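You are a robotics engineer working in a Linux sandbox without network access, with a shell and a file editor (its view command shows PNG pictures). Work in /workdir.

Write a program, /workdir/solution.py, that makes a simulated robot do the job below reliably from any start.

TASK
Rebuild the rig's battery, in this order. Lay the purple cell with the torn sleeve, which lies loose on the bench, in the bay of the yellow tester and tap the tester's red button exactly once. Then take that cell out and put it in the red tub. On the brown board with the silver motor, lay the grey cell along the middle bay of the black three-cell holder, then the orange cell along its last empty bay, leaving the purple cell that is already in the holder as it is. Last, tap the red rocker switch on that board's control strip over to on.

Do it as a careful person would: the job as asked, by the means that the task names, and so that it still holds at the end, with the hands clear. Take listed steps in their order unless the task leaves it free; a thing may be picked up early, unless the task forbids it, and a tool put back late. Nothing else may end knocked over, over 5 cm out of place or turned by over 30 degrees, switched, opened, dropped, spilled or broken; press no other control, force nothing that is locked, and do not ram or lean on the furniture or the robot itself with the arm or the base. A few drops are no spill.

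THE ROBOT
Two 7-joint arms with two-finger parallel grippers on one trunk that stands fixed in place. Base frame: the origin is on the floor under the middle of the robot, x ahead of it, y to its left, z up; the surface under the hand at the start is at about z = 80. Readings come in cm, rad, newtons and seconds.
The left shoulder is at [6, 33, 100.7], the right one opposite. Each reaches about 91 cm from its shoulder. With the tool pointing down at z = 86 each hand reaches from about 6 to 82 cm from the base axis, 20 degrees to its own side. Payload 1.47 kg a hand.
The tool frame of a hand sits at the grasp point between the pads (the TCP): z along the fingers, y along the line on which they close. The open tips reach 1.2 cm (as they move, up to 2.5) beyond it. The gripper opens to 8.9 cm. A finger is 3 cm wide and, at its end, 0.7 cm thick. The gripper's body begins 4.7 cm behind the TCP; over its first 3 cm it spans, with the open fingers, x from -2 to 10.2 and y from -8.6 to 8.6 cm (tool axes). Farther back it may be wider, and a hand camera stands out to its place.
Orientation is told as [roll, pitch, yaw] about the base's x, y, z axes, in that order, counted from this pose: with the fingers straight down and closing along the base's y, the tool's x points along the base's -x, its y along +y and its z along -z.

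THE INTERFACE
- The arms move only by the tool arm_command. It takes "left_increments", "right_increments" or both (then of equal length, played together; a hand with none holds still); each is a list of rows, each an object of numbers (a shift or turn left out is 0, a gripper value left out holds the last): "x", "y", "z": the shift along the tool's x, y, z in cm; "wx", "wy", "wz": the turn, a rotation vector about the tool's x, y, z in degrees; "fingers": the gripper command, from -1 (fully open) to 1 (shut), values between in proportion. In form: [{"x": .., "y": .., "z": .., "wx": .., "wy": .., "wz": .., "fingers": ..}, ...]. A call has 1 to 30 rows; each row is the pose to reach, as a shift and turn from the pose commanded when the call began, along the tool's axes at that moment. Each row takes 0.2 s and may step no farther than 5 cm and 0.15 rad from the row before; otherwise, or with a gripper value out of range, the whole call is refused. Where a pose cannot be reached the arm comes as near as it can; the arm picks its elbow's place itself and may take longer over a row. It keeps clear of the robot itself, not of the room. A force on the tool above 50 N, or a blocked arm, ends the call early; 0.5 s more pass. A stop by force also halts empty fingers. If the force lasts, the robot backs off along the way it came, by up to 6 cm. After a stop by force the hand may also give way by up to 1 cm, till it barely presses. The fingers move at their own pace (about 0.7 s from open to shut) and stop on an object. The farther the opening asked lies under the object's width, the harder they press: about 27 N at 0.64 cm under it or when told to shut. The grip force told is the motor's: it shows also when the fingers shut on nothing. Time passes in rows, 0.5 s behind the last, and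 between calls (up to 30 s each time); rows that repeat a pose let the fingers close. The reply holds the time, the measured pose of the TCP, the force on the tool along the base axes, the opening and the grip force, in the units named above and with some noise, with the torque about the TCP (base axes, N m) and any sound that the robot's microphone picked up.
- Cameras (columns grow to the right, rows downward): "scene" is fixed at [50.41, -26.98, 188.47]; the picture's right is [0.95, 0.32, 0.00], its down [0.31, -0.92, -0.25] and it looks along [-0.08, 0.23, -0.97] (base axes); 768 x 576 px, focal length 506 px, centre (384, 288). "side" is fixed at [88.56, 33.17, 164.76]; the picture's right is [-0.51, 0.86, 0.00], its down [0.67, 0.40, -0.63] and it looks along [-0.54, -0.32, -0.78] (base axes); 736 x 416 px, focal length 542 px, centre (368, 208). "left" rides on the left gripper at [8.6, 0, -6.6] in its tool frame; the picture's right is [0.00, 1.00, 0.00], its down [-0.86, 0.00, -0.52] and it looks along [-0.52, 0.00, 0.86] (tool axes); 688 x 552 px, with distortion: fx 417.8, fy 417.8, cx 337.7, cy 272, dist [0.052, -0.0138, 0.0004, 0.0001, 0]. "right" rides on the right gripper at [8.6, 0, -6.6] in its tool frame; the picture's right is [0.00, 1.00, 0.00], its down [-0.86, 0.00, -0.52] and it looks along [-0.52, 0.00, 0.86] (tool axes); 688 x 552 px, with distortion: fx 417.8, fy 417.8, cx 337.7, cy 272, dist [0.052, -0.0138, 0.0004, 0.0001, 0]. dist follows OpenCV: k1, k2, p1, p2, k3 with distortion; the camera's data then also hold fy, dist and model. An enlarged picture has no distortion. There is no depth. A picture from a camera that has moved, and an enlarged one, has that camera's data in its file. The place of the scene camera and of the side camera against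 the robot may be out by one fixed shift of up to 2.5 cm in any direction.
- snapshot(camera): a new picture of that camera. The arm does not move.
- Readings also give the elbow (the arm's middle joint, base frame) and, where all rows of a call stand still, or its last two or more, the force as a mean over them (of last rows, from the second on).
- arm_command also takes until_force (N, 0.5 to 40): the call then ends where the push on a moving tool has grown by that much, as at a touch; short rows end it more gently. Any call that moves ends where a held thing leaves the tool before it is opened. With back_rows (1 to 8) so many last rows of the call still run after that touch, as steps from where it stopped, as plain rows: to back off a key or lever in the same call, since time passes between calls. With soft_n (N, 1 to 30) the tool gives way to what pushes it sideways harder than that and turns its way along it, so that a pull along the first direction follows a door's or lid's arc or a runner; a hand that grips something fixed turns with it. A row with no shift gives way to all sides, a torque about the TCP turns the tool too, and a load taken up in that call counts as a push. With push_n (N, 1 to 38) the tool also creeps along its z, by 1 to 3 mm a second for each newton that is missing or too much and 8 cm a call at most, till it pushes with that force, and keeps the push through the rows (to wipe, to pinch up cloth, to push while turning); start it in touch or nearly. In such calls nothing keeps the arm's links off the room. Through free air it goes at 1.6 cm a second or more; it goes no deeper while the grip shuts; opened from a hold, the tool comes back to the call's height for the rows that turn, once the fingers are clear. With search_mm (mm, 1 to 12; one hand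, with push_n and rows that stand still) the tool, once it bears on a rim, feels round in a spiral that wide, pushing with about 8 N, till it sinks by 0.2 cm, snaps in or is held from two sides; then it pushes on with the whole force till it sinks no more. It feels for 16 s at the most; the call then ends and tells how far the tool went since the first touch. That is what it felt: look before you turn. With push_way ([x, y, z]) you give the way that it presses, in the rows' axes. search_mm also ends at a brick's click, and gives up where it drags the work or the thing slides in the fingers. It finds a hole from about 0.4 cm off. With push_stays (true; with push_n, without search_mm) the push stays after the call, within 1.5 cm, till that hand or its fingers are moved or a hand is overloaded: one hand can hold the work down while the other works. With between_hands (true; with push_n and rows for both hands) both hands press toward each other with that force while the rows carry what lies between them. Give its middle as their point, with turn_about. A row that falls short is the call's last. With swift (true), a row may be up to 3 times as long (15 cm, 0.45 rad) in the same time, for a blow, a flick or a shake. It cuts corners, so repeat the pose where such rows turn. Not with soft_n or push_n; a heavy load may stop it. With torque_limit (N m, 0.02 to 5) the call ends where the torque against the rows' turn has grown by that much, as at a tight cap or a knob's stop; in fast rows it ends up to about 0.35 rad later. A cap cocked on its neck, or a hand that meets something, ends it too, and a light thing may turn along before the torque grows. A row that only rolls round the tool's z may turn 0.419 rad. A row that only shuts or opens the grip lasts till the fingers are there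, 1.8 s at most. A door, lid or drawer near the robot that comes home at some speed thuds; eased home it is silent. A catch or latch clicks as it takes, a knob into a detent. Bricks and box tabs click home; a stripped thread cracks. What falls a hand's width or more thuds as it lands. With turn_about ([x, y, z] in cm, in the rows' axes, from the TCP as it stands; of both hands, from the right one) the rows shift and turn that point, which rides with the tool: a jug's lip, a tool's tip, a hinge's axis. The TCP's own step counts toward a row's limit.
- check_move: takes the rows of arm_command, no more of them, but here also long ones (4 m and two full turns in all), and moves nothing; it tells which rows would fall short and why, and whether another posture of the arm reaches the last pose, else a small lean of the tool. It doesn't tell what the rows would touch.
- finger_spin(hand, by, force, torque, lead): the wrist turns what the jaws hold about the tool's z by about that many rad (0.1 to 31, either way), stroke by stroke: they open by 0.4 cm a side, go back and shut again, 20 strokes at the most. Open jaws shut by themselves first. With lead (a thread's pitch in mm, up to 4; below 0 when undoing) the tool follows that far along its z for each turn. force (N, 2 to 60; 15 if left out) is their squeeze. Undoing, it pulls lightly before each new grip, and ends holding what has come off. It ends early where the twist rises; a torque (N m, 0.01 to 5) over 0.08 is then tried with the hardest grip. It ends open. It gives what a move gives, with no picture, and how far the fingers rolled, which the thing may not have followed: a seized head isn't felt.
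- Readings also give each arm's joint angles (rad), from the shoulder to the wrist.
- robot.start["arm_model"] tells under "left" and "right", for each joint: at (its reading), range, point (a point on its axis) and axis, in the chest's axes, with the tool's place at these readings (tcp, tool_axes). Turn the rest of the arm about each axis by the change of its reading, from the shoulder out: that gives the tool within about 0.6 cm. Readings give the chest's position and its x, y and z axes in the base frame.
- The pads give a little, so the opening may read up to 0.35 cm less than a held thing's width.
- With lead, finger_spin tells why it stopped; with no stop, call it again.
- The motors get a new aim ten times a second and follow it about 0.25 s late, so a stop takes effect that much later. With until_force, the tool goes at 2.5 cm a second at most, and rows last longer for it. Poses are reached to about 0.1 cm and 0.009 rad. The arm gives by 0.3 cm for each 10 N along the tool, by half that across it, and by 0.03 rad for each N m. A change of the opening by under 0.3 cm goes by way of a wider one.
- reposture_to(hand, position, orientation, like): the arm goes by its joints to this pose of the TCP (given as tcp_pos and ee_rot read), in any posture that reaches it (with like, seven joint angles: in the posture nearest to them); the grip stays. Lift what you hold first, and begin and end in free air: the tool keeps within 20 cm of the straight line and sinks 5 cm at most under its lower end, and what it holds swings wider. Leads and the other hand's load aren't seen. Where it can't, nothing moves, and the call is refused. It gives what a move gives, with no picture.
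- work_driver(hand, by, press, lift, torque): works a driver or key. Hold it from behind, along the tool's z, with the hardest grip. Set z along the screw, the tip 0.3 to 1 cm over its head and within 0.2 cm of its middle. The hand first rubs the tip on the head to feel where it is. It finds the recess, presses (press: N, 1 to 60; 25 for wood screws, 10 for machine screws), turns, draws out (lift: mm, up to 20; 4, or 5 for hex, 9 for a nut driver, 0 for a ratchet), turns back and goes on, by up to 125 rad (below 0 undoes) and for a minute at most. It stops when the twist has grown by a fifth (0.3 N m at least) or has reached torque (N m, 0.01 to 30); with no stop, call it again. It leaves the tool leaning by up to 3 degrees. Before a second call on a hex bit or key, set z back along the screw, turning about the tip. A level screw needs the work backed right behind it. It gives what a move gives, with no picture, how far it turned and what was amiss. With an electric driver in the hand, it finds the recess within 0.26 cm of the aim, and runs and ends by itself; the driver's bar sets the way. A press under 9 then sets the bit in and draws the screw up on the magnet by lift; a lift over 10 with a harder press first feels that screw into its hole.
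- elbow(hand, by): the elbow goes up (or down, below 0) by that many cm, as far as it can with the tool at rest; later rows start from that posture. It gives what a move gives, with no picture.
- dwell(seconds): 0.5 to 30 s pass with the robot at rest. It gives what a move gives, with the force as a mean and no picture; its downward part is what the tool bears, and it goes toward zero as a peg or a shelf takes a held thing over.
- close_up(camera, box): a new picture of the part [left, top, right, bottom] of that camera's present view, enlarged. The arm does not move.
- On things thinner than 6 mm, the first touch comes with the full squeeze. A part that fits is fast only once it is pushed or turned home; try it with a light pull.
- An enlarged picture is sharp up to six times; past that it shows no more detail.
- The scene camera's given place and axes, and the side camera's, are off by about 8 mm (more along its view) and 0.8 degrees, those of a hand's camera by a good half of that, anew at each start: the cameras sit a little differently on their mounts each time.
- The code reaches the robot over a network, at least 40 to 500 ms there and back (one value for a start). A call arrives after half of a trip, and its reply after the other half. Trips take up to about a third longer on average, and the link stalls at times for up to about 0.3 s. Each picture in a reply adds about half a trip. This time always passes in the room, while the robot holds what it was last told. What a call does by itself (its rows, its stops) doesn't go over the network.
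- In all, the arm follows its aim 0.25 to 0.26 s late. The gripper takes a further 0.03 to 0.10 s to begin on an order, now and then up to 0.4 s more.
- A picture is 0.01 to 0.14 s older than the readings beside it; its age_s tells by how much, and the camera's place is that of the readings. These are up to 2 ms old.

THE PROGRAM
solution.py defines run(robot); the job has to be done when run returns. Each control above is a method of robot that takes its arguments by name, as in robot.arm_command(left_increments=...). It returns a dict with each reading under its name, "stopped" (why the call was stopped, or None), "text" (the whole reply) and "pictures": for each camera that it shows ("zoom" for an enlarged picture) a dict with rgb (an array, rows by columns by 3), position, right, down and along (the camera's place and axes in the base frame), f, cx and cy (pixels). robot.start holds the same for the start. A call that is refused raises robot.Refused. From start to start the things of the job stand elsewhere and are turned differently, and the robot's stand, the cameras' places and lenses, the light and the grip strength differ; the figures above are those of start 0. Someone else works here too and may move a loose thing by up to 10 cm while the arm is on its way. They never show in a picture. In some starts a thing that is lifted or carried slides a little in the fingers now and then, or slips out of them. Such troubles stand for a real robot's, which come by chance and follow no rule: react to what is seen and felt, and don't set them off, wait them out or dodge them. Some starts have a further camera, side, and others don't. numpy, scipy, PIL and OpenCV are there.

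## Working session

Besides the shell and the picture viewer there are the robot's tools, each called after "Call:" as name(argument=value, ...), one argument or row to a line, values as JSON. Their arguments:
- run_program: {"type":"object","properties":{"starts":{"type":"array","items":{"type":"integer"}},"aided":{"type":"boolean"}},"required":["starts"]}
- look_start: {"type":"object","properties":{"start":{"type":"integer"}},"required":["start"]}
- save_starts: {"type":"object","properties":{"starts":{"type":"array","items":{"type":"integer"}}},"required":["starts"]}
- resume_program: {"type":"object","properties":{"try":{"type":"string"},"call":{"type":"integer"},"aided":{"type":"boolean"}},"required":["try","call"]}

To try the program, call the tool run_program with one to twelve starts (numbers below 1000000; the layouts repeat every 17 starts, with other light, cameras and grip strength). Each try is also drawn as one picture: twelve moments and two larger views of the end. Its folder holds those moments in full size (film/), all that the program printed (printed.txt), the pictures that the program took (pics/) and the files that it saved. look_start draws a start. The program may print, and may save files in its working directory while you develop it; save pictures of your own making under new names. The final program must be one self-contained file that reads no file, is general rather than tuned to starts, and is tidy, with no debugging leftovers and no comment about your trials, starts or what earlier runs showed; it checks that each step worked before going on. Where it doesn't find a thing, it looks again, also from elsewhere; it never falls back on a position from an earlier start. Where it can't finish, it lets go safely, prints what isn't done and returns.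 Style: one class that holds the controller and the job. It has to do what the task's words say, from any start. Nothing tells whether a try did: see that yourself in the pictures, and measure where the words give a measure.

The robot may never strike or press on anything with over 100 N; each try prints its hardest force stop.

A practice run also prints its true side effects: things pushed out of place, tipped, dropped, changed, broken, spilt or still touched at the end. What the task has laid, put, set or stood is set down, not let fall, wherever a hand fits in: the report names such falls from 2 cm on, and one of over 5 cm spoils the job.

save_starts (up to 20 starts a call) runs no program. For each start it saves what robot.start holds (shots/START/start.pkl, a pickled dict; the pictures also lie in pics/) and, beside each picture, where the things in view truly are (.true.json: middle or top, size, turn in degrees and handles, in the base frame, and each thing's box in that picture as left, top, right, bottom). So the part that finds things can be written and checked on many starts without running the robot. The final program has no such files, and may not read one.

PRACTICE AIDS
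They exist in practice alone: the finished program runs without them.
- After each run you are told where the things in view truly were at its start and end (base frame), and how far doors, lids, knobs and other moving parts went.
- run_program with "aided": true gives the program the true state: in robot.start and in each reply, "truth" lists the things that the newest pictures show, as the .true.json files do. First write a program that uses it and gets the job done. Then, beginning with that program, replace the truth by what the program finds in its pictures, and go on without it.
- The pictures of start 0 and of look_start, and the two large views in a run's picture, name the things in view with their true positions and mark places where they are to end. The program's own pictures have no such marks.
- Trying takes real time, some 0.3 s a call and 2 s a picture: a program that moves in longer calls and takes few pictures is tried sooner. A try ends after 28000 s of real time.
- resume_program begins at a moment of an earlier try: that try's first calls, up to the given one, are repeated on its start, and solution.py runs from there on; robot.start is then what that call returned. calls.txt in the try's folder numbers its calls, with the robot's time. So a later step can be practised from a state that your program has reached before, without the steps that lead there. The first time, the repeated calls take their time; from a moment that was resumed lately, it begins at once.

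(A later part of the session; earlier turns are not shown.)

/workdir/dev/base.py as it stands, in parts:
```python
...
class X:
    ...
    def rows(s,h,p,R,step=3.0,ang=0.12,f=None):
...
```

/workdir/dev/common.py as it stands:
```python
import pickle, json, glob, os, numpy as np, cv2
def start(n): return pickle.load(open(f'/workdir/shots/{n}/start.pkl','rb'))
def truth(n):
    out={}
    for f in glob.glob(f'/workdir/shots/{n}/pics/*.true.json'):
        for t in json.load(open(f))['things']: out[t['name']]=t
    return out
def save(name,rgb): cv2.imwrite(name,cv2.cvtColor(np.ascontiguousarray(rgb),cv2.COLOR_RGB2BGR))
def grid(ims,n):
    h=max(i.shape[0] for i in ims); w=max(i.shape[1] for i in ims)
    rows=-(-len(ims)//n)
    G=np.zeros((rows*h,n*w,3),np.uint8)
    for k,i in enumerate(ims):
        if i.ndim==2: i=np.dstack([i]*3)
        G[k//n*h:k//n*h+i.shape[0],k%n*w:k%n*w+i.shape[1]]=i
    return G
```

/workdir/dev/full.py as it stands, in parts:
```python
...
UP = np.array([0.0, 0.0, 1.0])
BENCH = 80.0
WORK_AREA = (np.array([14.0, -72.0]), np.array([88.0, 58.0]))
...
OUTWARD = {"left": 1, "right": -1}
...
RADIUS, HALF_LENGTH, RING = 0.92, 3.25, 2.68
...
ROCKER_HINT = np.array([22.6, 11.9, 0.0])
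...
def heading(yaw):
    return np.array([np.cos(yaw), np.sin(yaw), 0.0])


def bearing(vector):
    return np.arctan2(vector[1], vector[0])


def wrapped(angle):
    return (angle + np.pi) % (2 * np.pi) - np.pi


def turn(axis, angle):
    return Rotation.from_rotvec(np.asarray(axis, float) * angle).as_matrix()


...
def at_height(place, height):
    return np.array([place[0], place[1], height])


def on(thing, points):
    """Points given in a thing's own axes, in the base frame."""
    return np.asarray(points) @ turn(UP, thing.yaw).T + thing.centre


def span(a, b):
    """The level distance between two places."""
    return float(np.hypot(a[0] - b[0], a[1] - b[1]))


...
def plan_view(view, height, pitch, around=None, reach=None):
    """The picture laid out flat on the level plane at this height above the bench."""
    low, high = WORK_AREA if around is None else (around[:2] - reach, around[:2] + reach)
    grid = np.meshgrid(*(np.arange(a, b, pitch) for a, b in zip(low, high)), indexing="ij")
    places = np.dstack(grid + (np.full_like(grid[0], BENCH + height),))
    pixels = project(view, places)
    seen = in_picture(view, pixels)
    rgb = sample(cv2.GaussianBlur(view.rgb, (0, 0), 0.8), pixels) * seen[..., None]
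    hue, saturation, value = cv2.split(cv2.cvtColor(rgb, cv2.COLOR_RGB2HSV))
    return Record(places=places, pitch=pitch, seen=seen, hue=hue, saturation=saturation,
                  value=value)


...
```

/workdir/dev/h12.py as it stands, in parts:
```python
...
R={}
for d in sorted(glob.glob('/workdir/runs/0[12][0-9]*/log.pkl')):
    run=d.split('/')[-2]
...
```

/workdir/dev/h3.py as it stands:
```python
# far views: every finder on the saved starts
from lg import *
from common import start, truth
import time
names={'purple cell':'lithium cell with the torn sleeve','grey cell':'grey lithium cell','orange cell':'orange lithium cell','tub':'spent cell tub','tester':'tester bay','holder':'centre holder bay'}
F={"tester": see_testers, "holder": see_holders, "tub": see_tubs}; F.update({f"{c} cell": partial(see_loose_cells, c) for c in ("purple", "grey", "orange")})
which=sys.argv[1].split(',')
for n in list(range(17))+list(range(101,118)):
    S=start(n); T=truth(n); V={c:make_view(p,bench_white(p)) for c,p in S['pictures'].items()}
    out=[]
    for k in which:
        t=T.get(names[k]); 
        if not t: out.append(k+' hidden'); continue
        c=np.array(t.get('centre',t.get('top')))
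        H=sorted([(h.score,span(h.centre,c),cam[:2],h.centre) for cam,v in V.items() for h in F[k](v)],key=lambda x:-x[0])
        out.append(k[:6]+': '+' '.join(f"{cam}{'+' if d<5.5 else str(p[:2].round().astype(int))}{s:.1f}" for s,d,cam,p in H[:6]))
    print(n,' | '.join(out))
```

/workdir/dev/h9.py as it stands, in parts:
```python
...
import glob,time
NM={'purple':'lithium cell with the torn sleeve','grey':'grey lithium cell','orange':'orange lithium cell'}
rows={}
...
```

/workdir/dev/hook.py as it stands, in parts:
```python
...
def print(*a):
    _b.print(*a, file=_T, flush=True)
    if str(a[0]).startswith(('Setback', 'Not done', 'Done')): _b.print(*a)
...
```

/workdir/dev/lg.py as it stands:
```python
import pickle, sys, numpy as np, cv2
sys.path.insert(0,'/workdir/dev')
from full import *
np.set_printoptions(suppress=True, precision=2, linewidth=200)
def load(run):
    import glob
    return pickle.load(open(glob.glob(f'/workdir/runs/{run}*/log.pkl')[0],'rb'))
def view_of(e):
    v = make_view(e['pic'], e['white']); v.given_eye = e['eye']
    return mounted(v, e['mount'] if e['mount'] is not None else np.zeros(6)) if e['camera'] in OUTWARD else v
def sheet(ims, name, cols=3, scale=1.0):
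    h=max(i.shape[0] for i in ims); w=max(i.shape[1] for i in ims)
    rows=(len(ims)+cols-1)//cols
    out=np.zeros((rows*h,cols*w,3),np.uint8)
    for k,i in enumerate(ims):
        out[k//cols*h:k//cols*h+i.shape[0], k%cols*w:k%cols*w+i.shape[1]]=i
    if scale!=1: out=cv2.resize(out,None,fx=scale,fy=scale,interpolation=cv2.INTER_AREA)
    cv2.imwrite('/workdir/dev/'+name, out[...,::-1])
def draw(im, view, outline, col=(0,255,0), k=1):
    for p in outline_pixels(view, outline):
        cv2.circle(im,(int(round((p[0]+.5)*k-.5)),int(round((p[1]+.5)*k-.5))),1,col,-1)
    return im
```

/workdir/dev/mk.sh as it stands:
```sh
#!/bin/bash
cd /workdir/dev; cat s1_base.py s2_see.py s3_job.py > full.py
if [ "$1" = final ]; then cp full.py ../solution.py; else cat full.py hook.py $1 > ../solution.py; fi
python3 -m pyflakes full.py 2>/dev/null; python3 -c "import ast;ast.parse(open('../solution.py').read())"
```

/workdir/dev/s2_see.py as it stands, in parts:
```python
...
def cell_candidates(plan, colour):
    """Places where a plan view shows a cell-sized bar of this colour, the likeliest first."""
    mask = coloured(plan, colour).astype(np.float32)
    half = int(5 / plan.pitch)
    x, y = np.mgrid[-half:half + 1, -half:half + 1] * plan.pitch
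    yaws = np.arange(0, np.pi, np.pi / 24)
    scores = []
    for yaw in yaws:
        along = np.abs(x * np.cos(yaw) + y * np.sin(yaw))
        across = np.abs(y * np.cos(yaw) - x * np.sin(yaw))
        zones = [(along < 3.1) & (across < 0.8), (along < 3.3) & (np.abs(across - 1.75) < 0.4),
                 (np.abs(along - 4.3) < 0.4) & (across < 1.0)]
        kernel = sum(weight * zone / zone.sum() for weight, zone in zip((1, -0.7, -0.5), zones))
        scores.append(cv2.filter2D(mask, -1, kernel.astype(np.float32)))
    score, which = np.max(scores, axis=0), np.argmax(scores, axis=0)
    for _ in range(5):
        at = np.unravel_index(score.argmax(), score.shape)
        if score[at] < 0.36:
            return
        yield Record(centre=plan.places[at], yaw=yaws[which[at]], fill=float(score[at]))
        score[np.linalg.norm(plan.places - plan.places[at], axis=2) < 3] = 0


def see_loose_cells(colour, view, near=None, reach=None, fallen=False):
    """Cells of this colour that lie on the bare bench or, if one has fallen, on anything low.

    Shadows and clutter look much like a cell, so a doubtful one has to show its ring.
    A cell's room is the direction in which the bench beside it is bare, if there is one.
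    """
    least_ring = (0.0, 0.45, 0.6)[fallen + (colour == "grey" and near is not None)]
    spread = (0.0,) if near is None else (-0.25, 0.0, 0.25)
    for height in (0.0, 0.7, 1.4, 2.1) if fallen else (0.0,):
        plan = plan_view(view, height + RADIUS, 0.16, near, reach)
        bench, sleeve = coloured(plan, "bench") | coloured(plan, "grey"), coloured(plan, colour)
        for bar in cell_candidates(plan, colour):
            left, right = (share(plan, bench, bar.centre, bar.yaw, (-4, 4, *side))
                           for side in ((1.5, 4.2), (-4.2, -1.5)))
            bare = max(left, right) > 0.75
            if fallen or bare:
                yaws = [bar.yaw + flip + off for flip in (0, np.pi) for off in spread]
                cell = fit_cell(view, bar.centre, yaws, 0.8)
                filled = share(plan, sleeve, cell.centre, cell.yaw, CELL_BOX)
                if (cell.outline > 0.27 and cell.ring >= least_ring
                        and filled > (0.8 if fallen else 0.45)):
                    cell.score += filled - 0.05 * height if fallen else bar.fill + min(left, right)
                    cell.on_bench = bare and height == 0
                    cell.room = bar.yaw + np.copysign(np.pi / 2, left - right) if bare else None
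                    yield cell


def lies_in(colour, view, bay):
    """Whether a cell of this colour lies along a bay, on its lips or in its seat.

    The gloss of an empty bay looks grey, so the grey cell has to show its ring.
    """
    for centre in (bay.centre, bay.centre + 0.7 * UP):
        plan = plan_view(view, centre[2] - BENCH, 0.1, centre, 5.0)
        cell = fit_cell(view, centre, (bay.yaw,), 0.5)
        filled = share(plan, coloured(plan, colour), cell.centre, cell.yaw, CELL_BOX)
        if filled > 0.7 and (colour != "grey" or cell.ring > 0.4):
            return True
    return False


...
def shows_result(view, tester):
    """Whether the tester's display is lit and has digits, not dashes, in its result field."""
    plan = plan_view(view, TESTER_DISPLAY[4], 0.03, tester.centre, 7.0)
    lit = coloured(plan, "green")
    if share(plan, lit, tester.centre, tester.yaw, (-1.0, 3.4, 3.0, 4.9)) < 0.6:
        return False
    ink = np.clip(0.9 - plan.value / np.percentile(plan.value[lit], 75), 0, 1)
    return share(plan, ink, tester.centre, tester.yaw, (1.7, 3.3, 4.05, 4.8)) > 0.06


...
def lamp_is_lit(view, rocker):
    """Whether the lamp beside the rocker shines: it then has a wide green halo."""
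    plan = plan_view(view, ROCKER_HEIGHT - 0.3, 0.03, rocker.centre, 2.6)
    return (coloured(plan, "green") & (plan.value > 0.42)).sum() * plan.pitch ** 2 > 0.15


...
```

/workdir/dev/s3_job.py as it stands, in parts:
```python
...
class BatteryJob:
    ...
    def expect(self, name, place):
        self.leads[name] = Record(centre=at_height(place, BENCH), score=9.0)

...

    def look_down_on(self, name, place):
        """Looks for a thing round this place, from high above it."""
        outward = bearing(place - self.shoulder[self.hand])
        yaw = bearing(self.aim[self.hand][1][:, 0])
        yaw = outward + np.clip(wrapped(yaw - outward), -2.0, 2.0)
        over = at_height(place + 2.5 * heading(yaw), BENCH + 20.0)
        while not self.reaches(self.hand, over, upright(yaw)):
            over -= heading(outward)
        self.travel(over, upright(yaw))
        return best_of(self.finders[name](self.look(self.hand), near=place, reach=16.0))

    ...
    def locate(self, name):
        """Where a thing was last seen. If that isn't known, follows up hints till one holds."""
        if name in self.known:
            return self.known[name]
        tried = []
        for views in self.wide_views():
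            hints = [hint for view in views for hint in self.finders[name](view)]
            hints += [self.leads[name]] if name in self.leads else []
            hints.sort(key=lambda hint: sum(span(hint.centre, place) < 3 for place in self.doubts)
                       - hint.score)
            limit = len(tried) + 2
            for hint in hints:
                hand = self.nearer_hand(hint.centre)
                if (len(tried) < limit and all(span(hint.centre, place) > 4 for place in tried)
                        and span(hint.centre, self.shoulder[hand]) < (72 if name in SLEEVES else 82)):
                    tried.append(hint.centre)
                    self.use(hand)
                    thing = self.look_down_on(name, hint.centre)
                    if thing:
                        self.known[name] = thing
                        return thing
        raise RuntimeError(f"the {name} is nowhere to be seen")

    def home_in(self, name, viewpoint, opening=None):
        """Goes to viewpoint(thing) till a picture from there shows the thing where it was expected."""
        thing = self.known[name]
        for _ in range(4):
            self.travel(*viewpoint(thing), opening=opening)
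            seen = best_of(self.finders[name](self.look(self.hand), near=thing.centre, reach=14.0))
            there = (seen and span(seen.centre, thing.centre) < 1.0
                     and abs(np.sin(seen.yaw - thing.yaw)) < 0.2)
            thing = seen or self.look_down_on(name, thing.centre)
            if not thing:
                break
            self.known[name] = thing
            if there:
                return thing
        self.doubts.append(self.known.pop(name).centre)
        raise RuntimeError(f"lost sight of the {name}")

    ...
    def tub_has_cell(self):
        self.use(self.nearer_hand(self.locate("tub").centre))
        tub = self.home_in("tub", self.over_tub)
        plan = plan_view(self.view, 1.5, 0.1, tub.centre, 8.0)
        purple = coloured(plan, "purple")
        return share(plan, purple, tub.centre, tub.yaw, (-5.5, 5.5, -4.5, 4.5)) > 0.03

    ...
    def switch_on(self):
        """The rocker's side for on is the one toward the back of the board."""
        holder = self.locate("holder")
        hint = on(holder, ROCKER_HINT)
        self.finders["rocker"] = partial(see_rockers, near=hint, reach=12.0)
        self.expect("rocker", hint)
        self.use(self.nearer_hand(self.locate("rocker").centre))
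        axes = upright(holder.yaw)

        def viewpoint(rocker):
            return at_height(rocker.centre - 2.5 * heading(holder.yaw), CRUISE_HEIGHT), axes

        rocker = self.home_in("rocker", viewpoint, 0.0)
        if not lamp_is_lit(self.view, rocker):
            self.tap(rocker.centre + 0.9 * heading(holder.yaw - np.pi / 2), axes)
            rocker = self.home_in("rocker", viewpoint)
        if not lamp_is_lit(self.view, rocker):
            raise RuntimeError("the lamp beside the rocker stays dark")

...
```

View /workdir/dev/o.png

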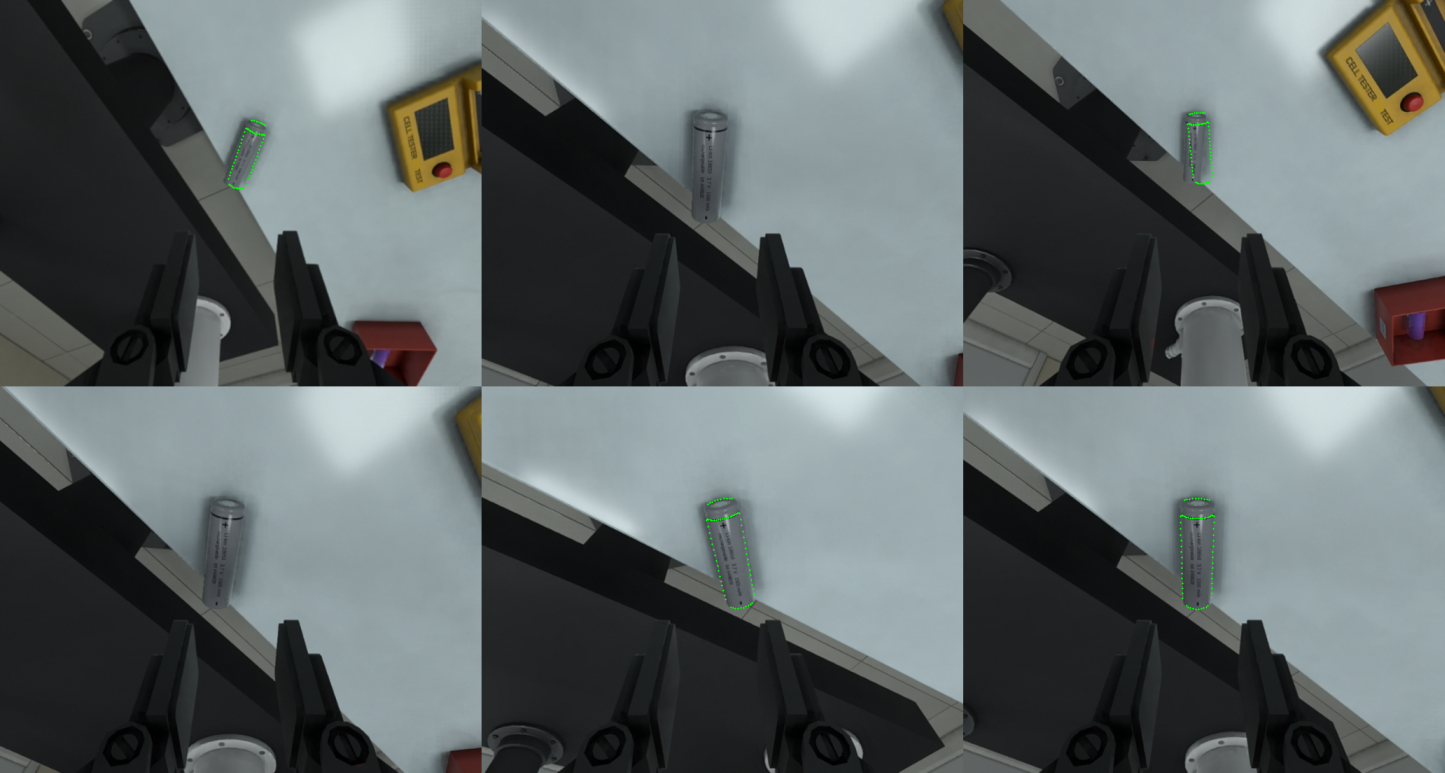

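```bash
cd /workdir/dev; python3 - <<'E'
import re
s=open('s1_base.py').read()
s=s.replace('''    """The picture laid out flat on the level plane at this height above the bench."""
    low, high = WORK_AREA if around is None else (around[:2] - reach, around[:2] + reach)
''','''    """The picture laid out flat at a height above the bench: all of it, or round a thing."""
    low, high = (around.centre[:2] - reach, around.centre[:2] + reach) if around else WORK_AREA
''')
open('s1_base.py','w').write(s)
s=open('s2_see.py').read()
s=s.replace('''        for bar in cell_candidates(plan, colour):
            left, right''','''        bars = list(cell_candidates(plan, colour))
        if near:
            bars.append(Record(centre=at_height(near.centre, BENCH + height + RADIUS), yaw=near.yaw))
        for bar in bars:
            left, right''')
s=s.replace('cell.score += filled - 0.05 * height if fallen else','cell.score += filled - 0.05 * height if near else')
s=s.replace('spread = (0.0,) if near is None else (-0.25, 0.0, 0.25)','spread = (-0.25, 0.0, 0.25) if near else (0.0,)')
s=s.replace('0.1, centre, 5.0)','0.1, bay, 5.0)').replace('0.03, tester.centre, 7.0)','0.03, tester, 7.0)').replace('0.03, rocker.centre, 2.6)','0.03, rocker, 2.6)')
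s=s.replace('    for _ in range(5):\n        at = np.unravel','    for _ in range(7):\n        at = np.unravel')
open('s2_see.py','w').write(s)
s=open('s3_job.py').read()
s=s.replace('Record(centre=at_height(place, BENCH), score=9.0)','Record(centre=at_height(place, BENCH), yaw=0.0, score=9.0)')
s=s.replace('''    def look_down_on(self, name, place):
        """Looks for a thing round this place, from high above it."""
        outward = bearing(place - self.shoulder[self.hand])''','''    def look_down_on(self, name, hint):
        """Looks for a thing round the place of a hint, from high above it."""
        outward = bearing(hint.centre - self.shoulder[self.hand])''')
s=s.replace('over = at_height(place + 2.5 * heading(yaw), BENCH + 20.0)','over = at_height(hint.centre + 2.5 * heading(yaw), BENCH + 20.0)')
s=s.replace('near=place, reach=16.0','near=hint, reach=16.0').replace('self.look_down_on(name, hint.centre)','self.look_down_on(name, hint)')
s=s.replace('near=thing.centre, reach=14.0','near=thing, reach=14.0').replace('self.look_down_on(name, thing.centre)','self.look_down_on(name, thing)')
s=s.replace('1.5, 0.1, tub.centre, 8.0)','1.5, 0.1, tub, 8.0)')
s=s.replace('''        hint = on(holder, ROCKER_HINT)
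        self.finders["rocker"] = partial(see_rockers, near=hint, reach=12.0)
        self.expect("rocker", hint)
''','''        self.expect("rocker", on(holder, ROCKER_HINT))
        self.finders["rocker"] = partial(see_rockers, near=self.leads["rocker"], reach=12.0)
''')
open('s3_job.py','w').write(s)
E
./mk.sh inj3.py; grep -n "plan_view(" full.py | cut -c1-140
cat > h7.py <<'E'
# near views of loose cells, not fallen, against the truth (or the run's last fit)
from lg import *
import glob,re,os,time
N={'grey':'grey lithium cell','orange':'orange lithium cell','purple':'lithium cell with the torn sleeve'}
col=sys.argv[1]; rng=np.random.default_rng(0); rows=[]
for d in sorted(glob.glob('/workdir/runs/0[12][0-9]*/log.pkl')):
    run=d.split('/')[-2]
    if int(run[:3]) not in (19,20,21,23,27): continue
    L=pickle.load(open(d,'rb'))
    t0=[e['truth'][N[col]] for e in L[:6] if N[col] in e['truth']]
    if not t0: continue
    c=np.array(t0[0]['centre']); c[2]=80.92; y=np.radians(t0[0]['yaw'])
    for k,e in enumerate(L):
        t=e['truth'].get(N[col])
        if e['camera'] in OUTWARD and e['mount'] is not None and t and not e['held'] and span(t['centre'],c)<0.15 and span(e['pose'][0],c)<5 and e['pose'][0][2]<101:
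            v=view_of(e); high=e['pose'][0][2]>95
            hint=Record(centre=c+np.r_[rng.normal(0,1.0 if high else 0.25,2),0],yaw=y+rng.normal(0,0.15 if high else 0.05))
            tt=time.time(); r=sorted(see_loose_cells(col,v,hint,16. if high else 14.),key=lambda t:-t.score); tt=time.time()-tt
            if col=='purple': r=[x for x in r if span(x.centre,e['known']['holder'][0])>8]
            if not r: print(run,k+1,'MISS'); continue
            b=r[0]; loc=(b.centre-c)@turn(UP,y); dy=np.degrees(wrapped(b.yaw-y))
            other=[x for x in r if span(x.centre,c)>2]
            rows.append((high,*loc[:2],abs(dy) if abs(dy)<90 else 180-abs(dy),b.outline,b.ring,b.score,tt,abs(dy)>90))
            if other or abs(loc[1])>0.2 or abs(loc[0])>0.3 or rows[-1][3]>2.5 or b.outline<0.35: print(run,k+1,'high' if high else 'low',loc[:2],f'{dy:.1f} o{b.outline:.2f} r{b.ring:.2f} s{b.score:.2f}',[(x.centre[:2].round(),round(x.score,2)) for x in other[:2]])
R=np.array(rows,float)
for h in (0,1): print((R[:,0]==h).sum()); print(np.percentile(R[R[:,0]==h][:,1:],[0,50,100],axis=0))
E
python3 h7.py grey > /tmp/g.txt 2>&1 & python3 h7.py purple; python3 h7.py orange; wait; cat /tmp/g.txt
```

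```text
138:def plan_view(view, height, pitch, around=None, reach=None):
309:        plan = plan_view(view, height + RADIUS, 0.16, near, reach)
336:        plan = plan_view(view, centre[2] - BENCH, 0.1, bay, 5.0)
349:    plan = plan_view(view, HOLDER_HEIGHT, 0.16, near, reach)
402:    plan = plan_view(view, TESTER_BUTTON[2] - 0.2, 0.12, near, reach)
424:    plan = plan_view(view, TESTER_DISPLAY[4], 0.03, tester, 7.0)
444:    plan = plan_view(view, TUB_HEIGHT, 0.2, near, reach)
458:    plan = plan_view(view, ROCKER_HEIGHT, 0.06, near, reach)
470:    plan = plan_view(view, ROCKER_HEIGHT - 0.3, 0.03, rocker, 2.6)
1065:        plan = plan_view(self.view, 1.5, 0.1, tub, 8.0)
21
[[-0.1  -0.05  0.01  0.49  0.6   1.82  0.44  0.  ]
 [-0.03  0.    0.29  0.57  0.73  1.9   0.63  0.  ]
 [ 0.03  0.04  0.68  0.61  0.84  2.    0.74  0.  ]]
23
[[-0.1  -0.17  0.01  0.54  0.65  1.85  0.4   0.  ]
 [-0.02 -0.01  0.33  0.6   0.78  2.    0.61  0.  ]
 [ 0.04  0.06  1.91  0.68  0.83  2.06  0.89  0.  ]]
019_start3 29 low [-0.04  0.14] -3.6 o0.41 r0.68 s1.78 []
020_start12 24 high [ 0.   -0.05] 0.3 o0.45 r0.80 s1.89 [(array([25., 35.]), np.float64(1.67))]
020_start7 24 high [ 0.03 -0.32] 4.2 o0.31 r0.69 s1.73 []
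020_start9 24 high [-0.05  0.47] 0.2 o0.36 r0.53 s1.65 []
021_start5 25 low [ 0.01 -0.07] 0.8 o0.33 r0.74 s1.76 []
023_start7 24 high [ 0.08 -0.32] 4.8 o0.31 r0.69 s1.72 []
027_start1 26 high [-0.03 -0.01] -0.8 o0.45 r0.81 s1.92 [(array([64., 11.]), np.float64(1.38))]
027_start7 32 high [-0.    0.06] -0.4 o0.33 r0.72 s1.75 []
027_start7 33 low [0.   0.03] 1.1 o0.35 r0.82 s1.84 []
027_start7 34 high [ 0.08 -0.57] 8.9 o0.30 r0.70 s1.71 []
26
[[-0.05 -0.08  0.15  0.33  0.68  1.76  0.92  0.  ]
 [-0.    0.01  0.76  0.41  0.83  1.89  1.46  0.  ]
 [ 0.03  0.14  3.6   0.55  0.88  2.05  1.98  0.  ]]
19
[[-0.08 -0.57  0.    0.3   0.53  1.65  0.81  0.  ]
 [-0.03  0.02  0.43  0.41  0.77  1.87  1.29  0.  ]
 [ 0.08  0.47  8.91  0.5   0.84  1.94  1.88  0.  ]]Traceback (most recent call last):
  File "/workdir/dev/h7.py", line 19, in <module>
    if col=='purple': r=[x for x in r if span(x.centre,e['known']['holder'][0])>8]
                                                       ~~~~~~~~~~^^^^^^^^^^
KeyError: 'holder'
```

```bash
cd /workdir/dev; python3 - <<'E'
s=open('s2_see.py').read()
s=s.replace('''                    cell.score += filled - 0.05 * height if near else bar.fill + min(left, right)
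''','''                    cell.score += (filled if near else bar.fill) + min(left, right) - 0.05 * height
''')
open('s2_see.py','w').write(s)
E
./mk.sh inj3.py; sed -i "s/if col=='purple': r=/if col=='purple' and 'holder' in e['known']: r=/" h7.py; python3 h7.py grey > /tmp/g.txt 2>&1 & python3 h7.py purple; wait; cat /tmp/g.txt; python3 h3.py "grey cell" | cut -c1-150
```

```text
019_start4 14 high [-0.06  0.  ] -0.1 o0.60 r0.72 s2.98 [(array([ 43., -13.]), np.float64(1.73))]
021_start5 15 high [-0.09 -0.1 ] 5.0 o0.41 r0.41 s2.02 []
021_start5 16 low [-0.   -0.03] 0.3 o0.49 r0.54 s2.17 [(array([23., 22.]), np.float64(1.59))]
23
[[-0.09 -0.03  0.03  0.41  0.49  2.17  0.47  0.  ]
 [-0.03  0.01  0.37  0.5   0.72  2.86  0.72  0.  ]
 [ 0.03  0.06  0.99  0.57  0.81  3.02  1.53  0.  ]]
26
[[-0.15 -0.1   0.07  0.41  0.39  1.93  0.57  0.  ]
 [-0.06  0.01  0.64  0.51  0.6   2.81  0.66  0.  ]
 [-0.01  0.08  4.95  0.61  0.82  3.05  1.11  0.  ]]
019_start2 105 high [-0.08  0.07] 2.7 o0.41 r0.68 s2.75 []
019_start3 29 low [-0.04  0.14] -3.6 o0.41 r0.68 s2.57 []
020_start12 24 high [ 0.   -0.05] 0.3 o0.45 r0.80 s2.89 [(array([25., 35.]), np.float64(1.67))]
020_start7 24 high [ 0.04 -0.33] 4.3 o0.31 r0.68 s2.73 []
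020_start9 24 high [-0.05  0.47] 0.2 o0.36 r0.53 s2.65 []
021_start5 25 low [ 0.01 -0.07] 0.8 o0.33 r0.74 s2.76 []
023_start7 24 high [ 0.08 -0.32] 4.8 o0.31 r0.69 s2.72 []
027_start1 26 high [-0.03 -0.01] -0.8 o0.45 r0.81 s2.92 [(array([64., 11.]), np.float64(1.7))]
027_start7 32 high [-0.    0.06] -0.4 o0.33 r0.72 s2.75 []
027_start7 33 low [0.   0.03] 1.1 o0.35 r0.82 s2.69 []
027_start7 34 high [ 0.08 -0.57] 8.9 o0.30 r0.70 s2.71 []
26
[[-0.05 -0.08  0.07  0.33  0.68  2.57  0.9   0.  ]
 [-0.    0.01  0.76  0.41  0.82  2.88  1.39  0.  ]
 [ 0.03  0.14  3.6   0.55  0.88  3.01  1.96  0.  ]]
19
[[-0.08 -0.57  0.    0.3   0.53  2.65  0.79  0.  ]
 [-0.03  0.02  0.43  0.41  0.77  2.86  1.2   0.  ]
 [ 0.08  0.47  8.91  0.5   0.84  2.94  2.42  0.  ]]
0 grey c: sc+2.9 si+2.8 le+2.8 sc[26  3]2.7 sc[ 25 -17]2.6 si[ 72 -14]2.6
1 grey c: sc+3.1 le+2.8 si[12 21]2.7 si+2.6 sc[25 45]2.5 sc[23 23]2.4
2 grey c: sc+2.9 sc[ 41 -14]2.7 si+2.7 le+2.7 sc+2.6 sc[ 46 -23]2.4
3 grey c: ri+2.6 sc+2.5 si+2.5 si[ 86 -37]2.5 sc[ 18 -29]2.4 si[ 85 -40]2.3
4 grey c: sc+3.1 si+3.0 le+2.8 si[ 81 -17]2.6 si[ 79 -10]2.3 sc[ 29 -29]2.3
5 grey c: si+3.0 sc+3.0 ri+2.6 sc[47 35]2.5 sc[56 46]2.3 sc[48 -9]2.3
6 grey c: sc+3.1 si+2.7 le+2.7 sc[31 27]2.6 si[ 73 -11]2.5 sc[ 19 -14]2.2
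7 grey c: si+2.8 sc[ 73 -31]2.7 sc[ 73 -25]2.6 sc[ 38 -29]2.6 si[ 37 -71]2.5 sc[ 15 -46]2.4
8 grey c: si+3.0 sc[29 10]2.7 sc[ 30 -28]2.6 sc[19  8]2.3 sc[ 19 -15]2.2 si[ 72 -14]1.8
9 grey c: si+3.0 sc+2.9 sc[36 15]2.8 le+2.7 sc[44 27]2.7 ri+2.7
10 grey c: sc+2.8 si+2.7 sc[42  7]2.6 le+2.6 sc[ 40 -30]2.5 ri+2.5
11 grey c: sc[ 43 -26]2.8 si+2.6 sc[17 47]2.6 sc[44 15]2.6 sc[37 22]2.5 le[66 -8]2.2
12 grey c: si+3.0 sc+2.8 le+2.7 si[75 -5]2.7 sc[25 44]2.6 si[82 -4]2.5
13 grey c: sc+2.9 si+2.7 le+2.6 sc[28 17]2.5 ri[ 78 -36]2.3 sc[15 39]2.2
14 grey c: si+3.0 sc+2.9 le+2.7 si[ 74 -13]2.7 si[ 82 -12]2.6 sc[20 52]2.5
15 grey c: sc+2.8 si+2.7 le+2.6 si[ 79 -11]2.4 ri[ 87 -33]2.3 si[78 45]2.2
16 grey c: sc+2.8 si+2.7 le+2.6 sc[17 -5]2.6 si[ 75 -10]2.6 ri+2.5
101 grey c: si+2.9 sc+2.9 le+2.6 si[71 -7]2.4 sc[ 17 -18]2.1 ri[ 83 -31]2.1
102 grey c: sc+2.9 le+2.7 sc[24 37]2.6 ri+2.2 si[39 12]2.1 sc[84 26]2.1
103 grey c: sc+3.1 si+2.9 le+2.8 sc[ 35 -33]2.6 sc[34 30]2.6 si[ 79 -12]2.5
104 grey c: sc+2.9 si+2.8 le+2.7 si[78 -5]2.5 sc[ 16 -22]2.1 ri[76 -4]1.8
105 grey c: le+2.6 si+2.5 sc+2.5 le[ 70 -25]2.4 ri[65 -8]2.2 ri+2.2
106 grey c: sc+2.9 le+2.9 si+2.9 ri+2.5 si[86 36]2.3 le[83 40]2.2
107 grey c: si+3.0 sc+2.7 sc[44 32]2.6 ri+2.6 si[69 -5]2.4 sc[35 43]2.4
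108 grey c: si+2.9 sc+2.8 le+2.8 si[ 80 -10]2.3 le[ 84 -32]1.9 sc[68 31]1.8
109 grey c: sc[ 43 -26]2.7 sc[40 15]2.6 le+2.5 sc[34 20]2.4 sc[ 35 -24]2.3 sc[31 21]2.2
110 grey c: sc+2.9 si+2.9 ri+2.7 si[ 35 -70]2.6 sc[30 17]2.6 sc[ 27 -19]2.6
111 grey c: sc+3.0 si+2.8 sc[ 27 -20]2.8 le+2.7 sc[28 -1]2.7 si[ 74 -18]2.6
112 grey c: sc+2.8 si+2.7 sc[ 47 -12]2.6 sc[36 28]2.6 le+2.4 si[ 69 -26]2.4
113 grey c: sc+2.9 si+2.7 sc[47 33]2.7 sc[38 20]2.6 sc[ 46 -25]2.6 si[ 72 -13]2.5
114 grey c: sc+3.0 si+2.9 le+2.8 si[75 -7]2.5 sc[ 44 -71]2.3 ri[ 84 -25]2.1
115 grey c: si+2.9 sc+2.8 ri+2.7 le+2.7 sc[31 40]2.2 ri[82 41]2.1
116 grey c: sc+2.9 si+2.8 le+2.6 sc[27 24]2.5 sc[ 20 -19]2.1 sc[ 19 -18]2.1
117 grey c: sc+2.9 si+2.8 sc[29 25]2.6 le+2.6 sc[ 21 -19]2.2 sc[25 35]2.1
```

```bash
cd /workdir/dev; ./mk.sh inj3.py
```

```text
(no output)
```

Call:
run_program(
  starts=[9,7,4,14],
  aided=true,
)

```text
start 9: the program ran to its end; ended at 757 s after 318 calls; force stops 0; side effects: none; picture: runs/028_start9/film.png
truly, at the start (base frame, cm): lithium cell with the torn sleeve middle [40.0, 15.6, 80.9], turned -60.0 degrees; tester bay top [48.0, -16.8, 81.3], turned -90.0 degrees; test button middle [44.1, -19.9, 82.3], slid to -0.0 (shut 0.0, open 0.2); spent cell tub middle [47.3, -55.2, 82.0], turned 132.0 degrees; grey lithium cell middle [32.8, 9.2, 80.9], turned -15.0 degrees; centre holder bay top [69.6, -2.8, 80.4], turned -88.0 degrees; orange lithium cell middle [47.2, 32.1, 80.9], turned 9.0 degrees; front holder bay top [67.6, -2.4, 80.4], turned -88.0 degrees; load switch middle [58.8, 20.0, 82.4], turned to -12.0 degrees (shut -12.0, open 12.0); cell tester middle [45.4, -17.0, 81.5], turned -90.0 degrees; tester bay spring middle [48.0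, -20.2, 82.2], slid to -0.16 (shut -0.2, open 0.1); speed dial middle [58.8, 10.5, 82.9], turned to 0.0 degrees (shut 0.0, open 240.0); charge switch middle [58.8, 15.5, 82.4], turned to -12.0 degrees (shut -12.0, open 12.0); fan test button middle [58.8, 4.8, 82.5], slid to -0.0 (shut 0.0, open 0.2); battery board middle [64.0, 8.5, 82.2], turned -90.0 degrees; red motor wire middle [65.7, 4.3, 83.8]
truly, at the end (base frame, cm): lithium cell with the torn sleeve middle [46.8, -54.8, 81.1], turned -48.0 degrees; tester bay top [48.0, -16.7, 81.3], turned -91.0 degrees; test button middle [44.1, -19.7, 82.3], slid to -0.0 (shut 0.0, open 0.2); spent cell tub middle [47.3, -55.2, 82.0], turned 132.0 degrees; grey lithium cell middle [69.6, -2.8, 81.4], turned -88.0 degrees; centre holder bay top [69.6, -2.8, 80.4], turned -88.0 degrees; orange lithium cell middle [67.6, -2.4, 81.4], turned 92.0 degrees; front holder bay top [67.6, -2.4, 80.4], turned -88.0 degrees; load switch middle [58.8, 20.0, 82.4], turned to 12.0 degrees (shut -12.0, open 12.0); cap middle [41.5, -70.0, 92.9], turned -90.0 degrees; bottle of rinse water middle [41.5, -70.0, 86.8], turned -90.0 degrees; fibreboard offcut middle [58.0, 35.0, 80.1], turned -20.0 degrees; cell tester middle [45.5, -16.9, 81.5], turned -91.0 degrees; flux cleaning toothbrush middle [32.5, -75.0, 80.8], turned -82.0 degrees; fibreboard mounting pad middle [59.0, -26.5, 80.3], turned -98.0 degrees; wired circuit board middle [66.0, 50.0, 81.0], turned -84.0 degrees
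truly, parts that move: test button slides from 0 (shut) to 2 (open) mm: -0 at the start, -0 to -0 on the way, -0 at the end; load switch turns from -12 (shut) to 12 (open) degrees: -12 at the start, -12 to 12 on the way, 12 at the end; tester bay spring slides from -2 (shut) to 1 (open) mm: -1.6 at the start, -1.6 to 0.7 on the way, -1.6 at the end; speed dial turns from 0 (shut) to 240 (open) degrees: 0 at the start, 0 to 0 on the way, 0 at the end; charge switch turns from -12 (shut) to 12 (open) degrees: -12 at the start, -12 to -12 on the way, -12 at the end; fan test button slides from 0 (shut) to 2 (open) mm: -0 at the start, -0 to -0 on the way, -0 at the end; front holder bay spring slides from -2 (shut) to 1 (open) mm: -1.6 at the start, -1.6 to -0.1 on the way, -0.1 at the end; back holder bay spring slides from -2 (shut) to 1 (open) mm: -0.1 at the start, -0.2 to -0.1 on the way, -0.1 at the end
Setback (injected) slip of torn cell at [ 48.66 -16.46  87.9 ]
Setback: the torn cell slipped out of the fingers
Setback (injected) slip of torn cell at [ 46.42 -48.96  87.83]
Setback: the torn cell slipped out of the fingers
Setback: the fingers did not get round the torn cell
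Setback (injected) slip of grey cell at [60.75 -3.57 87.83]
Setback: the grey cell slipped out of the fingers
Setback (injected) slip of orange cell at [60.35 -3.56 88.2 ]
Setback: the orange cell slipped out of the fingers
Done.

start 7: the program ran to its end; ended at 573 s after 215 calls; force stops 0; side effects: grey cell on the floor; picture: runs/028_start7/film.png
truly, at the start (base frame, cm): lithium cell with the torn sleeve middle [37.6, 4.3, 80.9], turned -79.0 degrees; tester bay top [48.0, -11.8, 81.3], turned -90.0 degrees; test button middle [44.1, -14.9, 82.3], slid to -0.0 (shut 0.0, open 0.2); spent cell tub middle [39.6, -43.8, 82.0], turned -117.0 degrees; grey lithium cell middle [28.4, -6.1, 80.9], turned 42.0 degrees; centre holder bay top [69.6, 2.2, 80.4], turned -88.0 degrees; orange lithium cell middle [35.8, 28.5, 80.9], turned 65.0 degrees; front holder bay top [67.6, 2.6, 80.4], turned -88.0 degrees; load switch middle [58.8, 25.0, 82.4], turned to -12.0 degrees (shut -12.0, open 12.0); tester bay spring middle [48.0, -15.2, 82.2], slid to -0.16 (shut -0.2, open 0.1); cell tester middle [45.4, -12.0, 81.5], turned -90.0 degrees; fibreboard mounting pad middle [59.0, -21.5, 80.3], turned -98.0 degrees; speed dial middle [58.8, 15.5, 82.9], turned to 0.0 degrees (shut 0.0, open 240.0); fan test button middle [58.8, 9.8, 82.5], slid to -0.0 (shut 0.0, open 0.2); charge switch middle [58.8, 20.5, 82.4], turned to -12.0 degrees (shut -12.0, open 12.0); front holder bay spring middle [67.7, -0.8, 81.4], slid to -0.16 (shut -0.2, open 0.1)
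truly, at the end (base frame, cm): lithium cell with the torn sleeve middle [39.2, -44.5, 81.1], turned 64.0 degrees; tester bay top [47.9, -12.1, 81.3], turned -92.0 degrees; test button middle [44.0, -15.1, 82.3], slid to -0.0 (shut 0.0, open 0.2); spent cell tub middle [39.5, -44.0, 82.0], turned -116.0 degrees; centre holder bay top [69.6, 2.2, 80.4], turned -88.0 degrees; orange lithium cell middle [35.8, 28.5, 80.9], turned 65.0 degrees; front holder bay top [67.6, 2.6, 80.4], turned -88.0 degrees; load switch middle [58.8, 25.0, 82.4], turned to -12.0 degrees (shut -12.0, open 12.0); cap middle [41.5, -65.0, 92.9], turned -90.0 degrees; bottle of rinse water middle [41.5, -65.0, 86.8], turned -90.0 degrees; fibreboard offcut middle [58.0, 40.0, 80.1], turned -20.0 degrees; flux cleaning toothbrush middle [32.5, -70.0, 80.8], turned -82.0 degrees; lab beaker middle [43.0, -75.5, 84.7], turned -90.0 degrees; tester bay spring middle [47.8, -15.5, 82.2], slid to -0.16 (shut -0.2, open 0.1); fibreboard offcut middle [65.0, 38.8, 80.1], turned 20.0 degrees; charge switch middle [58.8, 20.5, 82.4], turned to -12.0 degrees (shut -12.0, open 12.0)
truly, parts that move: test button slides from 0 (shut) to 2 (open) mm: -0 at the start, -0 to -0 on the way, -0 at the end; load switch turns from -12 (shut) to 12 (open) degrees: -12 at the start, -12 to -12 on the way, -12 at the end; tester bay spring slides from -2 (shut) to 1 (open) mm: -1.6 at the start, -1.6 to 0.9 on the way, -1.6 at the end; speed dial turns from 0 (shut) to 240 (open) degrees: 0 at the start, 0 to 0 on the way, 0 at the end; fan test button slides from 0 (shut) to 2 (open) mm: -0 at the start, -0 to -0 on the way, -0 at the end; charge switch turns from -12 (shut) to 12 (open) degrees: -12 at the start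, -12 to -12 on the way, -12 at the end; front holder bay spring slides from -2 (shut) to 1 (open) mm: -1.6 at the start, -1.6 to -1.6 on the way, -1.6 at the end; back holder bay spring slides from -2 (shut) to 1 (open) mm: -0.1 at the start, -0.1 to -0.1 on the way, -0.1 at the end
Setback (injected) slip of torn cell at [42.59 -3.06 87.98]
Setback: the torn cell slipped out of the fingers
Setback (injected) slip of torn cell at [ 39.66 -42.28  87.88]
Setback: the torn cell slipped out of the fingers
Setback (injected) slip of grey cell at [54.67  2.02 87.83]
Setback: the grey cell slipped out of the fingers
Setback: the right arm stopped: out of reach
Setback: a place is out of the right arm's reach
Setback: a place is out of the right arm's reach
Setback: a place is out of the right arm's reach
Setback: a place is out of the right arm's reach
Setback: a place is out of the right arm's reach
Not done: lay the grey cell in the middle bay; lay the orange cell in the last bay; switch the rocker on

start 4: the program ran to its end; ended at 1414 s after 451 calls; force stops 0; side effects: none; picture: runs/028_start4/film.png
truly, at the start (base frame, cm): lithium cell with the torn sleeve middle [40.3, -14.4, 80.9], turned 22.0 degrees; tester bay top [53.0, -16.8, 81.3], turned -90.0 degrees; test button middle [49.1, -19.9, 82.3], slid to -0.0 (shut 0.0, open 0.2); spent cell tub middle [53.7, -39.5, 82.0], turned 136.0 degrees; grey lithium cell middle [52.7, 18.5, 80.9], turned -90.0 degrees; centre holder bay top [74.6, -2.8, 80.4], turned -88.0 degrees; orange lithium cell middle [59.9, 29.5, 80.9], turned -5.0 degrees; front holder bay top [72.6, -2.4, 80.4], turned -88.0 degrees; load switch middle [63.8, 20.0, 82.4], turned to -12.0 degrees (shut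 -12.0, open 12.0); cell tester middle [50.4, -17.0, 81.5], turned -90.0 degrees; tester bay spring middle [53.0, -20.2, 82.2], slid to -0.16 (shut -0.2, open 0.1); speed dial middle [63.8, 10.5, 82.9], turned to 0.0 degrees (shut 0.0, open 240.0); charge switch middle [63.8, 15.5, 82.4], turned to -12.0 degrees (shut -12.0, open 12.0); fan test button middle [63.8, 4.8, 82.5], slid to -0.0 (shut 0.0, open 0.2); fibreboard mounting pad middle [64.0, -26.5, 80.3], turned -98.0 degrees; battery board middle [69.0, 8.5, 82.2], turned -90.0 degrees
truly, at the end (base frame, cm): lithium cell with the torn sleeve middle [53.2, -39.0, 81.1], turned -43.0 degrees; tester bay top [53.1, -16.9, 81.3], turned -91.0 degrees; test button middle [49.2, -20.0, 82.3], slid to -0.0 (shut 0.0, open 0.2); spent cell tub middle [53.7, -39.5, 82.0], turned 136.0 degrees; grey lithium cell middle [16.3, -4.7, 5.5], turned -108.0 degrees; centre holder bay top [74.6, -2.8, 80.4], turned -88.0 degrees; orange lithium cell middle [59.9, 29.5, 80.9], turned -5.0 degrees; front holder bay top [72.6, -2.4, 80.4], turned -88.0 degrees; load switch middle [63.8, 20.0, 82.4], turned to -12.0 degrees (shut -12.0, open 12.0); cap middle [46.5, -70.0, 92.9], turned -90.0 degrees; bottle of rinse water middle [46.5, -70.0, 86.8], turned -90.0 degrees; tester bay spring middle [53.0, -20.4, 82.2], slid to -0.16 (shut -0.2, open 0.1); flux cleaning toothbrush middle [37.5, -75.0, 80.8], turned -82.0 degrees; fibreboard offcut middle [63.0, 35.0, 80.1], turned -20.0 degrees; cell tester middle [50.6, -17.1, 81.5], turned -91.0 degrees; fibreboard mounting pad middle [64.0, -26.5, 80.3], turned -98.0 degrees
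truly, parts that move: test button slides from 0 (shut) to 2 (open) mm: -0 at the start, -0 to -0 on the way, -0 at the end; load switch turns from -12 (shut) to 12 (open) degrees: -12 at the start, -12 to -12 on the way, -12 at the end; tester bay spring slides from -2 (shut) to 1 (open) mm: -1.6 at the start, -1.6 to 0.6 on the way, -1.6 at the end; speed dial turns from 0 (shut) to 240 (open) degrees: 0 at the start, 0 to 0 on the way, 0 at the end; charge switch turns from -12 (shut) to 12 (open) degrees: -12 at the start, -12 to -12 on the way, -12 at the end; fan test button slides from 0 (shut) to 2 (open) mm: -0 at the start, -0 to -0 on the way, -0 at the end; centre holder bay spring slides from -2 (shut) to 1 (open) mm: -1.6 at the start, -1.6 to -1.6 on the way, -1.6 at the end; front holder bay spring slides from -2 (shut) to 1 (open) mm: -1.6 at the start, -1.6 to -1.6 on the way, -1.6 at the end
Setback (injected) slip of torn cell at [ 53.02 -17.19  85.13]
Setback (injected) slip of torn cell at [ 52.85 -30.82  87.94]
Setback: the torn cell slipped out of the fingers
Setback: the fingers did not get round the torn cell
Setback (injected) slip of grey cell at [72.06 -2.1  87.03]
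Setback: the grey cell slipped out of the fingers
Setback: the grey cell is nowhere to be seen
Setback: the grey cell is nowhere to be seen
Setback: the grey cell is nowhere to be seen
Setback: the grey cell is nowhere to be seen
Setback: the grey cell is nowhere to be seen
Setback: the right arm stopped: out of reach
Not done: lay the grey cell in the middle bay; lay the orange cell in the last bay; switch the rocker on

start 14: the program ran to its end; ended at 668 s after 278 calls; force stops 0; side effects: none; picture: runs/028_start14/film.png
truly, at the start (base frame, cm): lithium cell with the torn sleeve middle [28.0, 2.6, 80.9], turned -131.0 degrees; tester bay top [48.0, -11.8, 81.3], turned -90.0 degrees; test button middle [44.1, -14.9, 82.3], slid to -0.0 (shut 0.0, open 0.2); spent cell tub middle [32.2, -24.5, 82.0], turned 1.0 degrees; grey lithium cell middle [36.7, 26.8, 80.9], turned 63.0 degrees; centre holder bay top [69.6, 2.2, 80.4], turned -88.0 degrees; orange lithium cell middle [33.5, -4.4, 80.9], turned 91.0 degrees; front holder bay top [67.6, 2.6, 80.4], turned -88.0 degrees; load switch middle [58.8, 25.0, 82.4], turned to -12.0 degrees (shut -12.0, open 12.0); tester bay spring middle [48.0, -15.2, 82.2], slid to -0.16 (shut -0.2, open 0.1); cell tester middle [45.4, -12.0, 81.5], turned -90.0 degrees; speed dial middle [58.8, 15.5, 82.9], turned to 0.0 degrees (shut 0.0, open 240.0); charge switch middle [58.8, 20.5, 82.4], turned to -12.0 degrees (shut -12.0, open 12.0); fan test button middle [58.8, 9.8, 82.5], slid to -0.0 (shut 0.0, open 0.2); battery board middle [64.0, 13.5, 82.2], turned -90.0 degrees; fibreboard mounting pad middle [59.0, -21.5, 80.3], turned -98.0 degrees
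truly, at the end (base frame, cm): lithium cell with the torn sleeve middle [32.2, -24.5, 81.1], turned 3.0 degrees; tester bay top [48.0, -12.0, 81.3], turned -90.0 degrees; test button middle [44.1, -15.1, 82.3], slid to -0.0 (shut 0.0, open 0.2); spent cell tub middle [32.2, -24.5, 82.0], turned 1.0 degrees; grey lithium cell middle [69.6, 2.1, 81.4], turned -88.0 degrees; centre holder bay top [69.6, 2.1, 80.4], turned -88.0 degrees; orange lithium cell middle [67.6, 2.5, 81.4], turned 92.0 degrees; front holder bay top [67.6, 2.5, 80.4], turned -88.0 degrees; load switch middle [58.8, 24.9, 82.4], turned to 12.0 degrees (shut -12.0, open 12.0); cap middle [41.5, -65.0, 92.9], turned -90.0 degrees; bottle of rinse water middle [41.5, -65.0, 86.8], turned -90.0 degrees; fibreboard offcut middle [58.0, 40.0, 80.1], turned -20.0 degrees; flux cleaning toothbrush middle [32.5, -70.0, 80.8], turned -82.0 degrees; lab beaker middle [43.0, -75.5, 84.7], turned -90.0 degrees; fibreboard offcut middle [65.0, 38.8, 80.1], turned 20.0 degrees; charge switch middle [58.8, 20.4, 82.4], turned to -12.0 degrees (shut -12.0, open 12.0)
truly, parts that move: test button slides from 0 (shut) to 2 (open) mm: -0 at the start, -0 to -0 on the way, -0 at the end; load switch turns from -12 (shut) to 12 (open) degrees: -12 at the start, -12 to 12 on the way, 12 at the end; tester bay spring slides from -2 (shut) to 1 (open) mm: -1.6 at the start, -1.6 to 0.7 on the way, -1.6 at the end; speed dial turns from 0 (shut) to 240 (open) degrees: 0 at the start, 0 to 0 on the way, 0 at the end; charge switch turns from -12 (shut) to 12 (open) degrees: -12 at the start, -12 to -12 on the way, -12 at the end; fan test button slides from 0 (shut) to 2 (open) mm: -0 at the start, -0 to -0 on the way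, -0 at the end; front holder bay spring slides from -2 (shut) to 1 (open) mm: -1.6 at the start, -1.6 to 0.9 on the way, -0.1 at the end; motor shaft turns from 0 (shut) to 360 (open) degrees: 0 at the start, 0 to 0 on the way, 0 at the end
Setback (injected) slip of torn cell at [47.23 -9.53 87.81]
Setback: the torn cell slipped out of the fingers
Setback (injected) slip of torn cell at [ 30.83 -24.54  88.02]
Setback: the torn cell slipped out of the fingers
Setback (injected) slip of grey cell at [55.26  2.42 87.93]
Setback: the grey cell slipped out of the fingers
Setback (injected) slip of orange cell at [56.68  2.07 87.77]
Setback: the orange cell slipped out of the fingers
Done.
```

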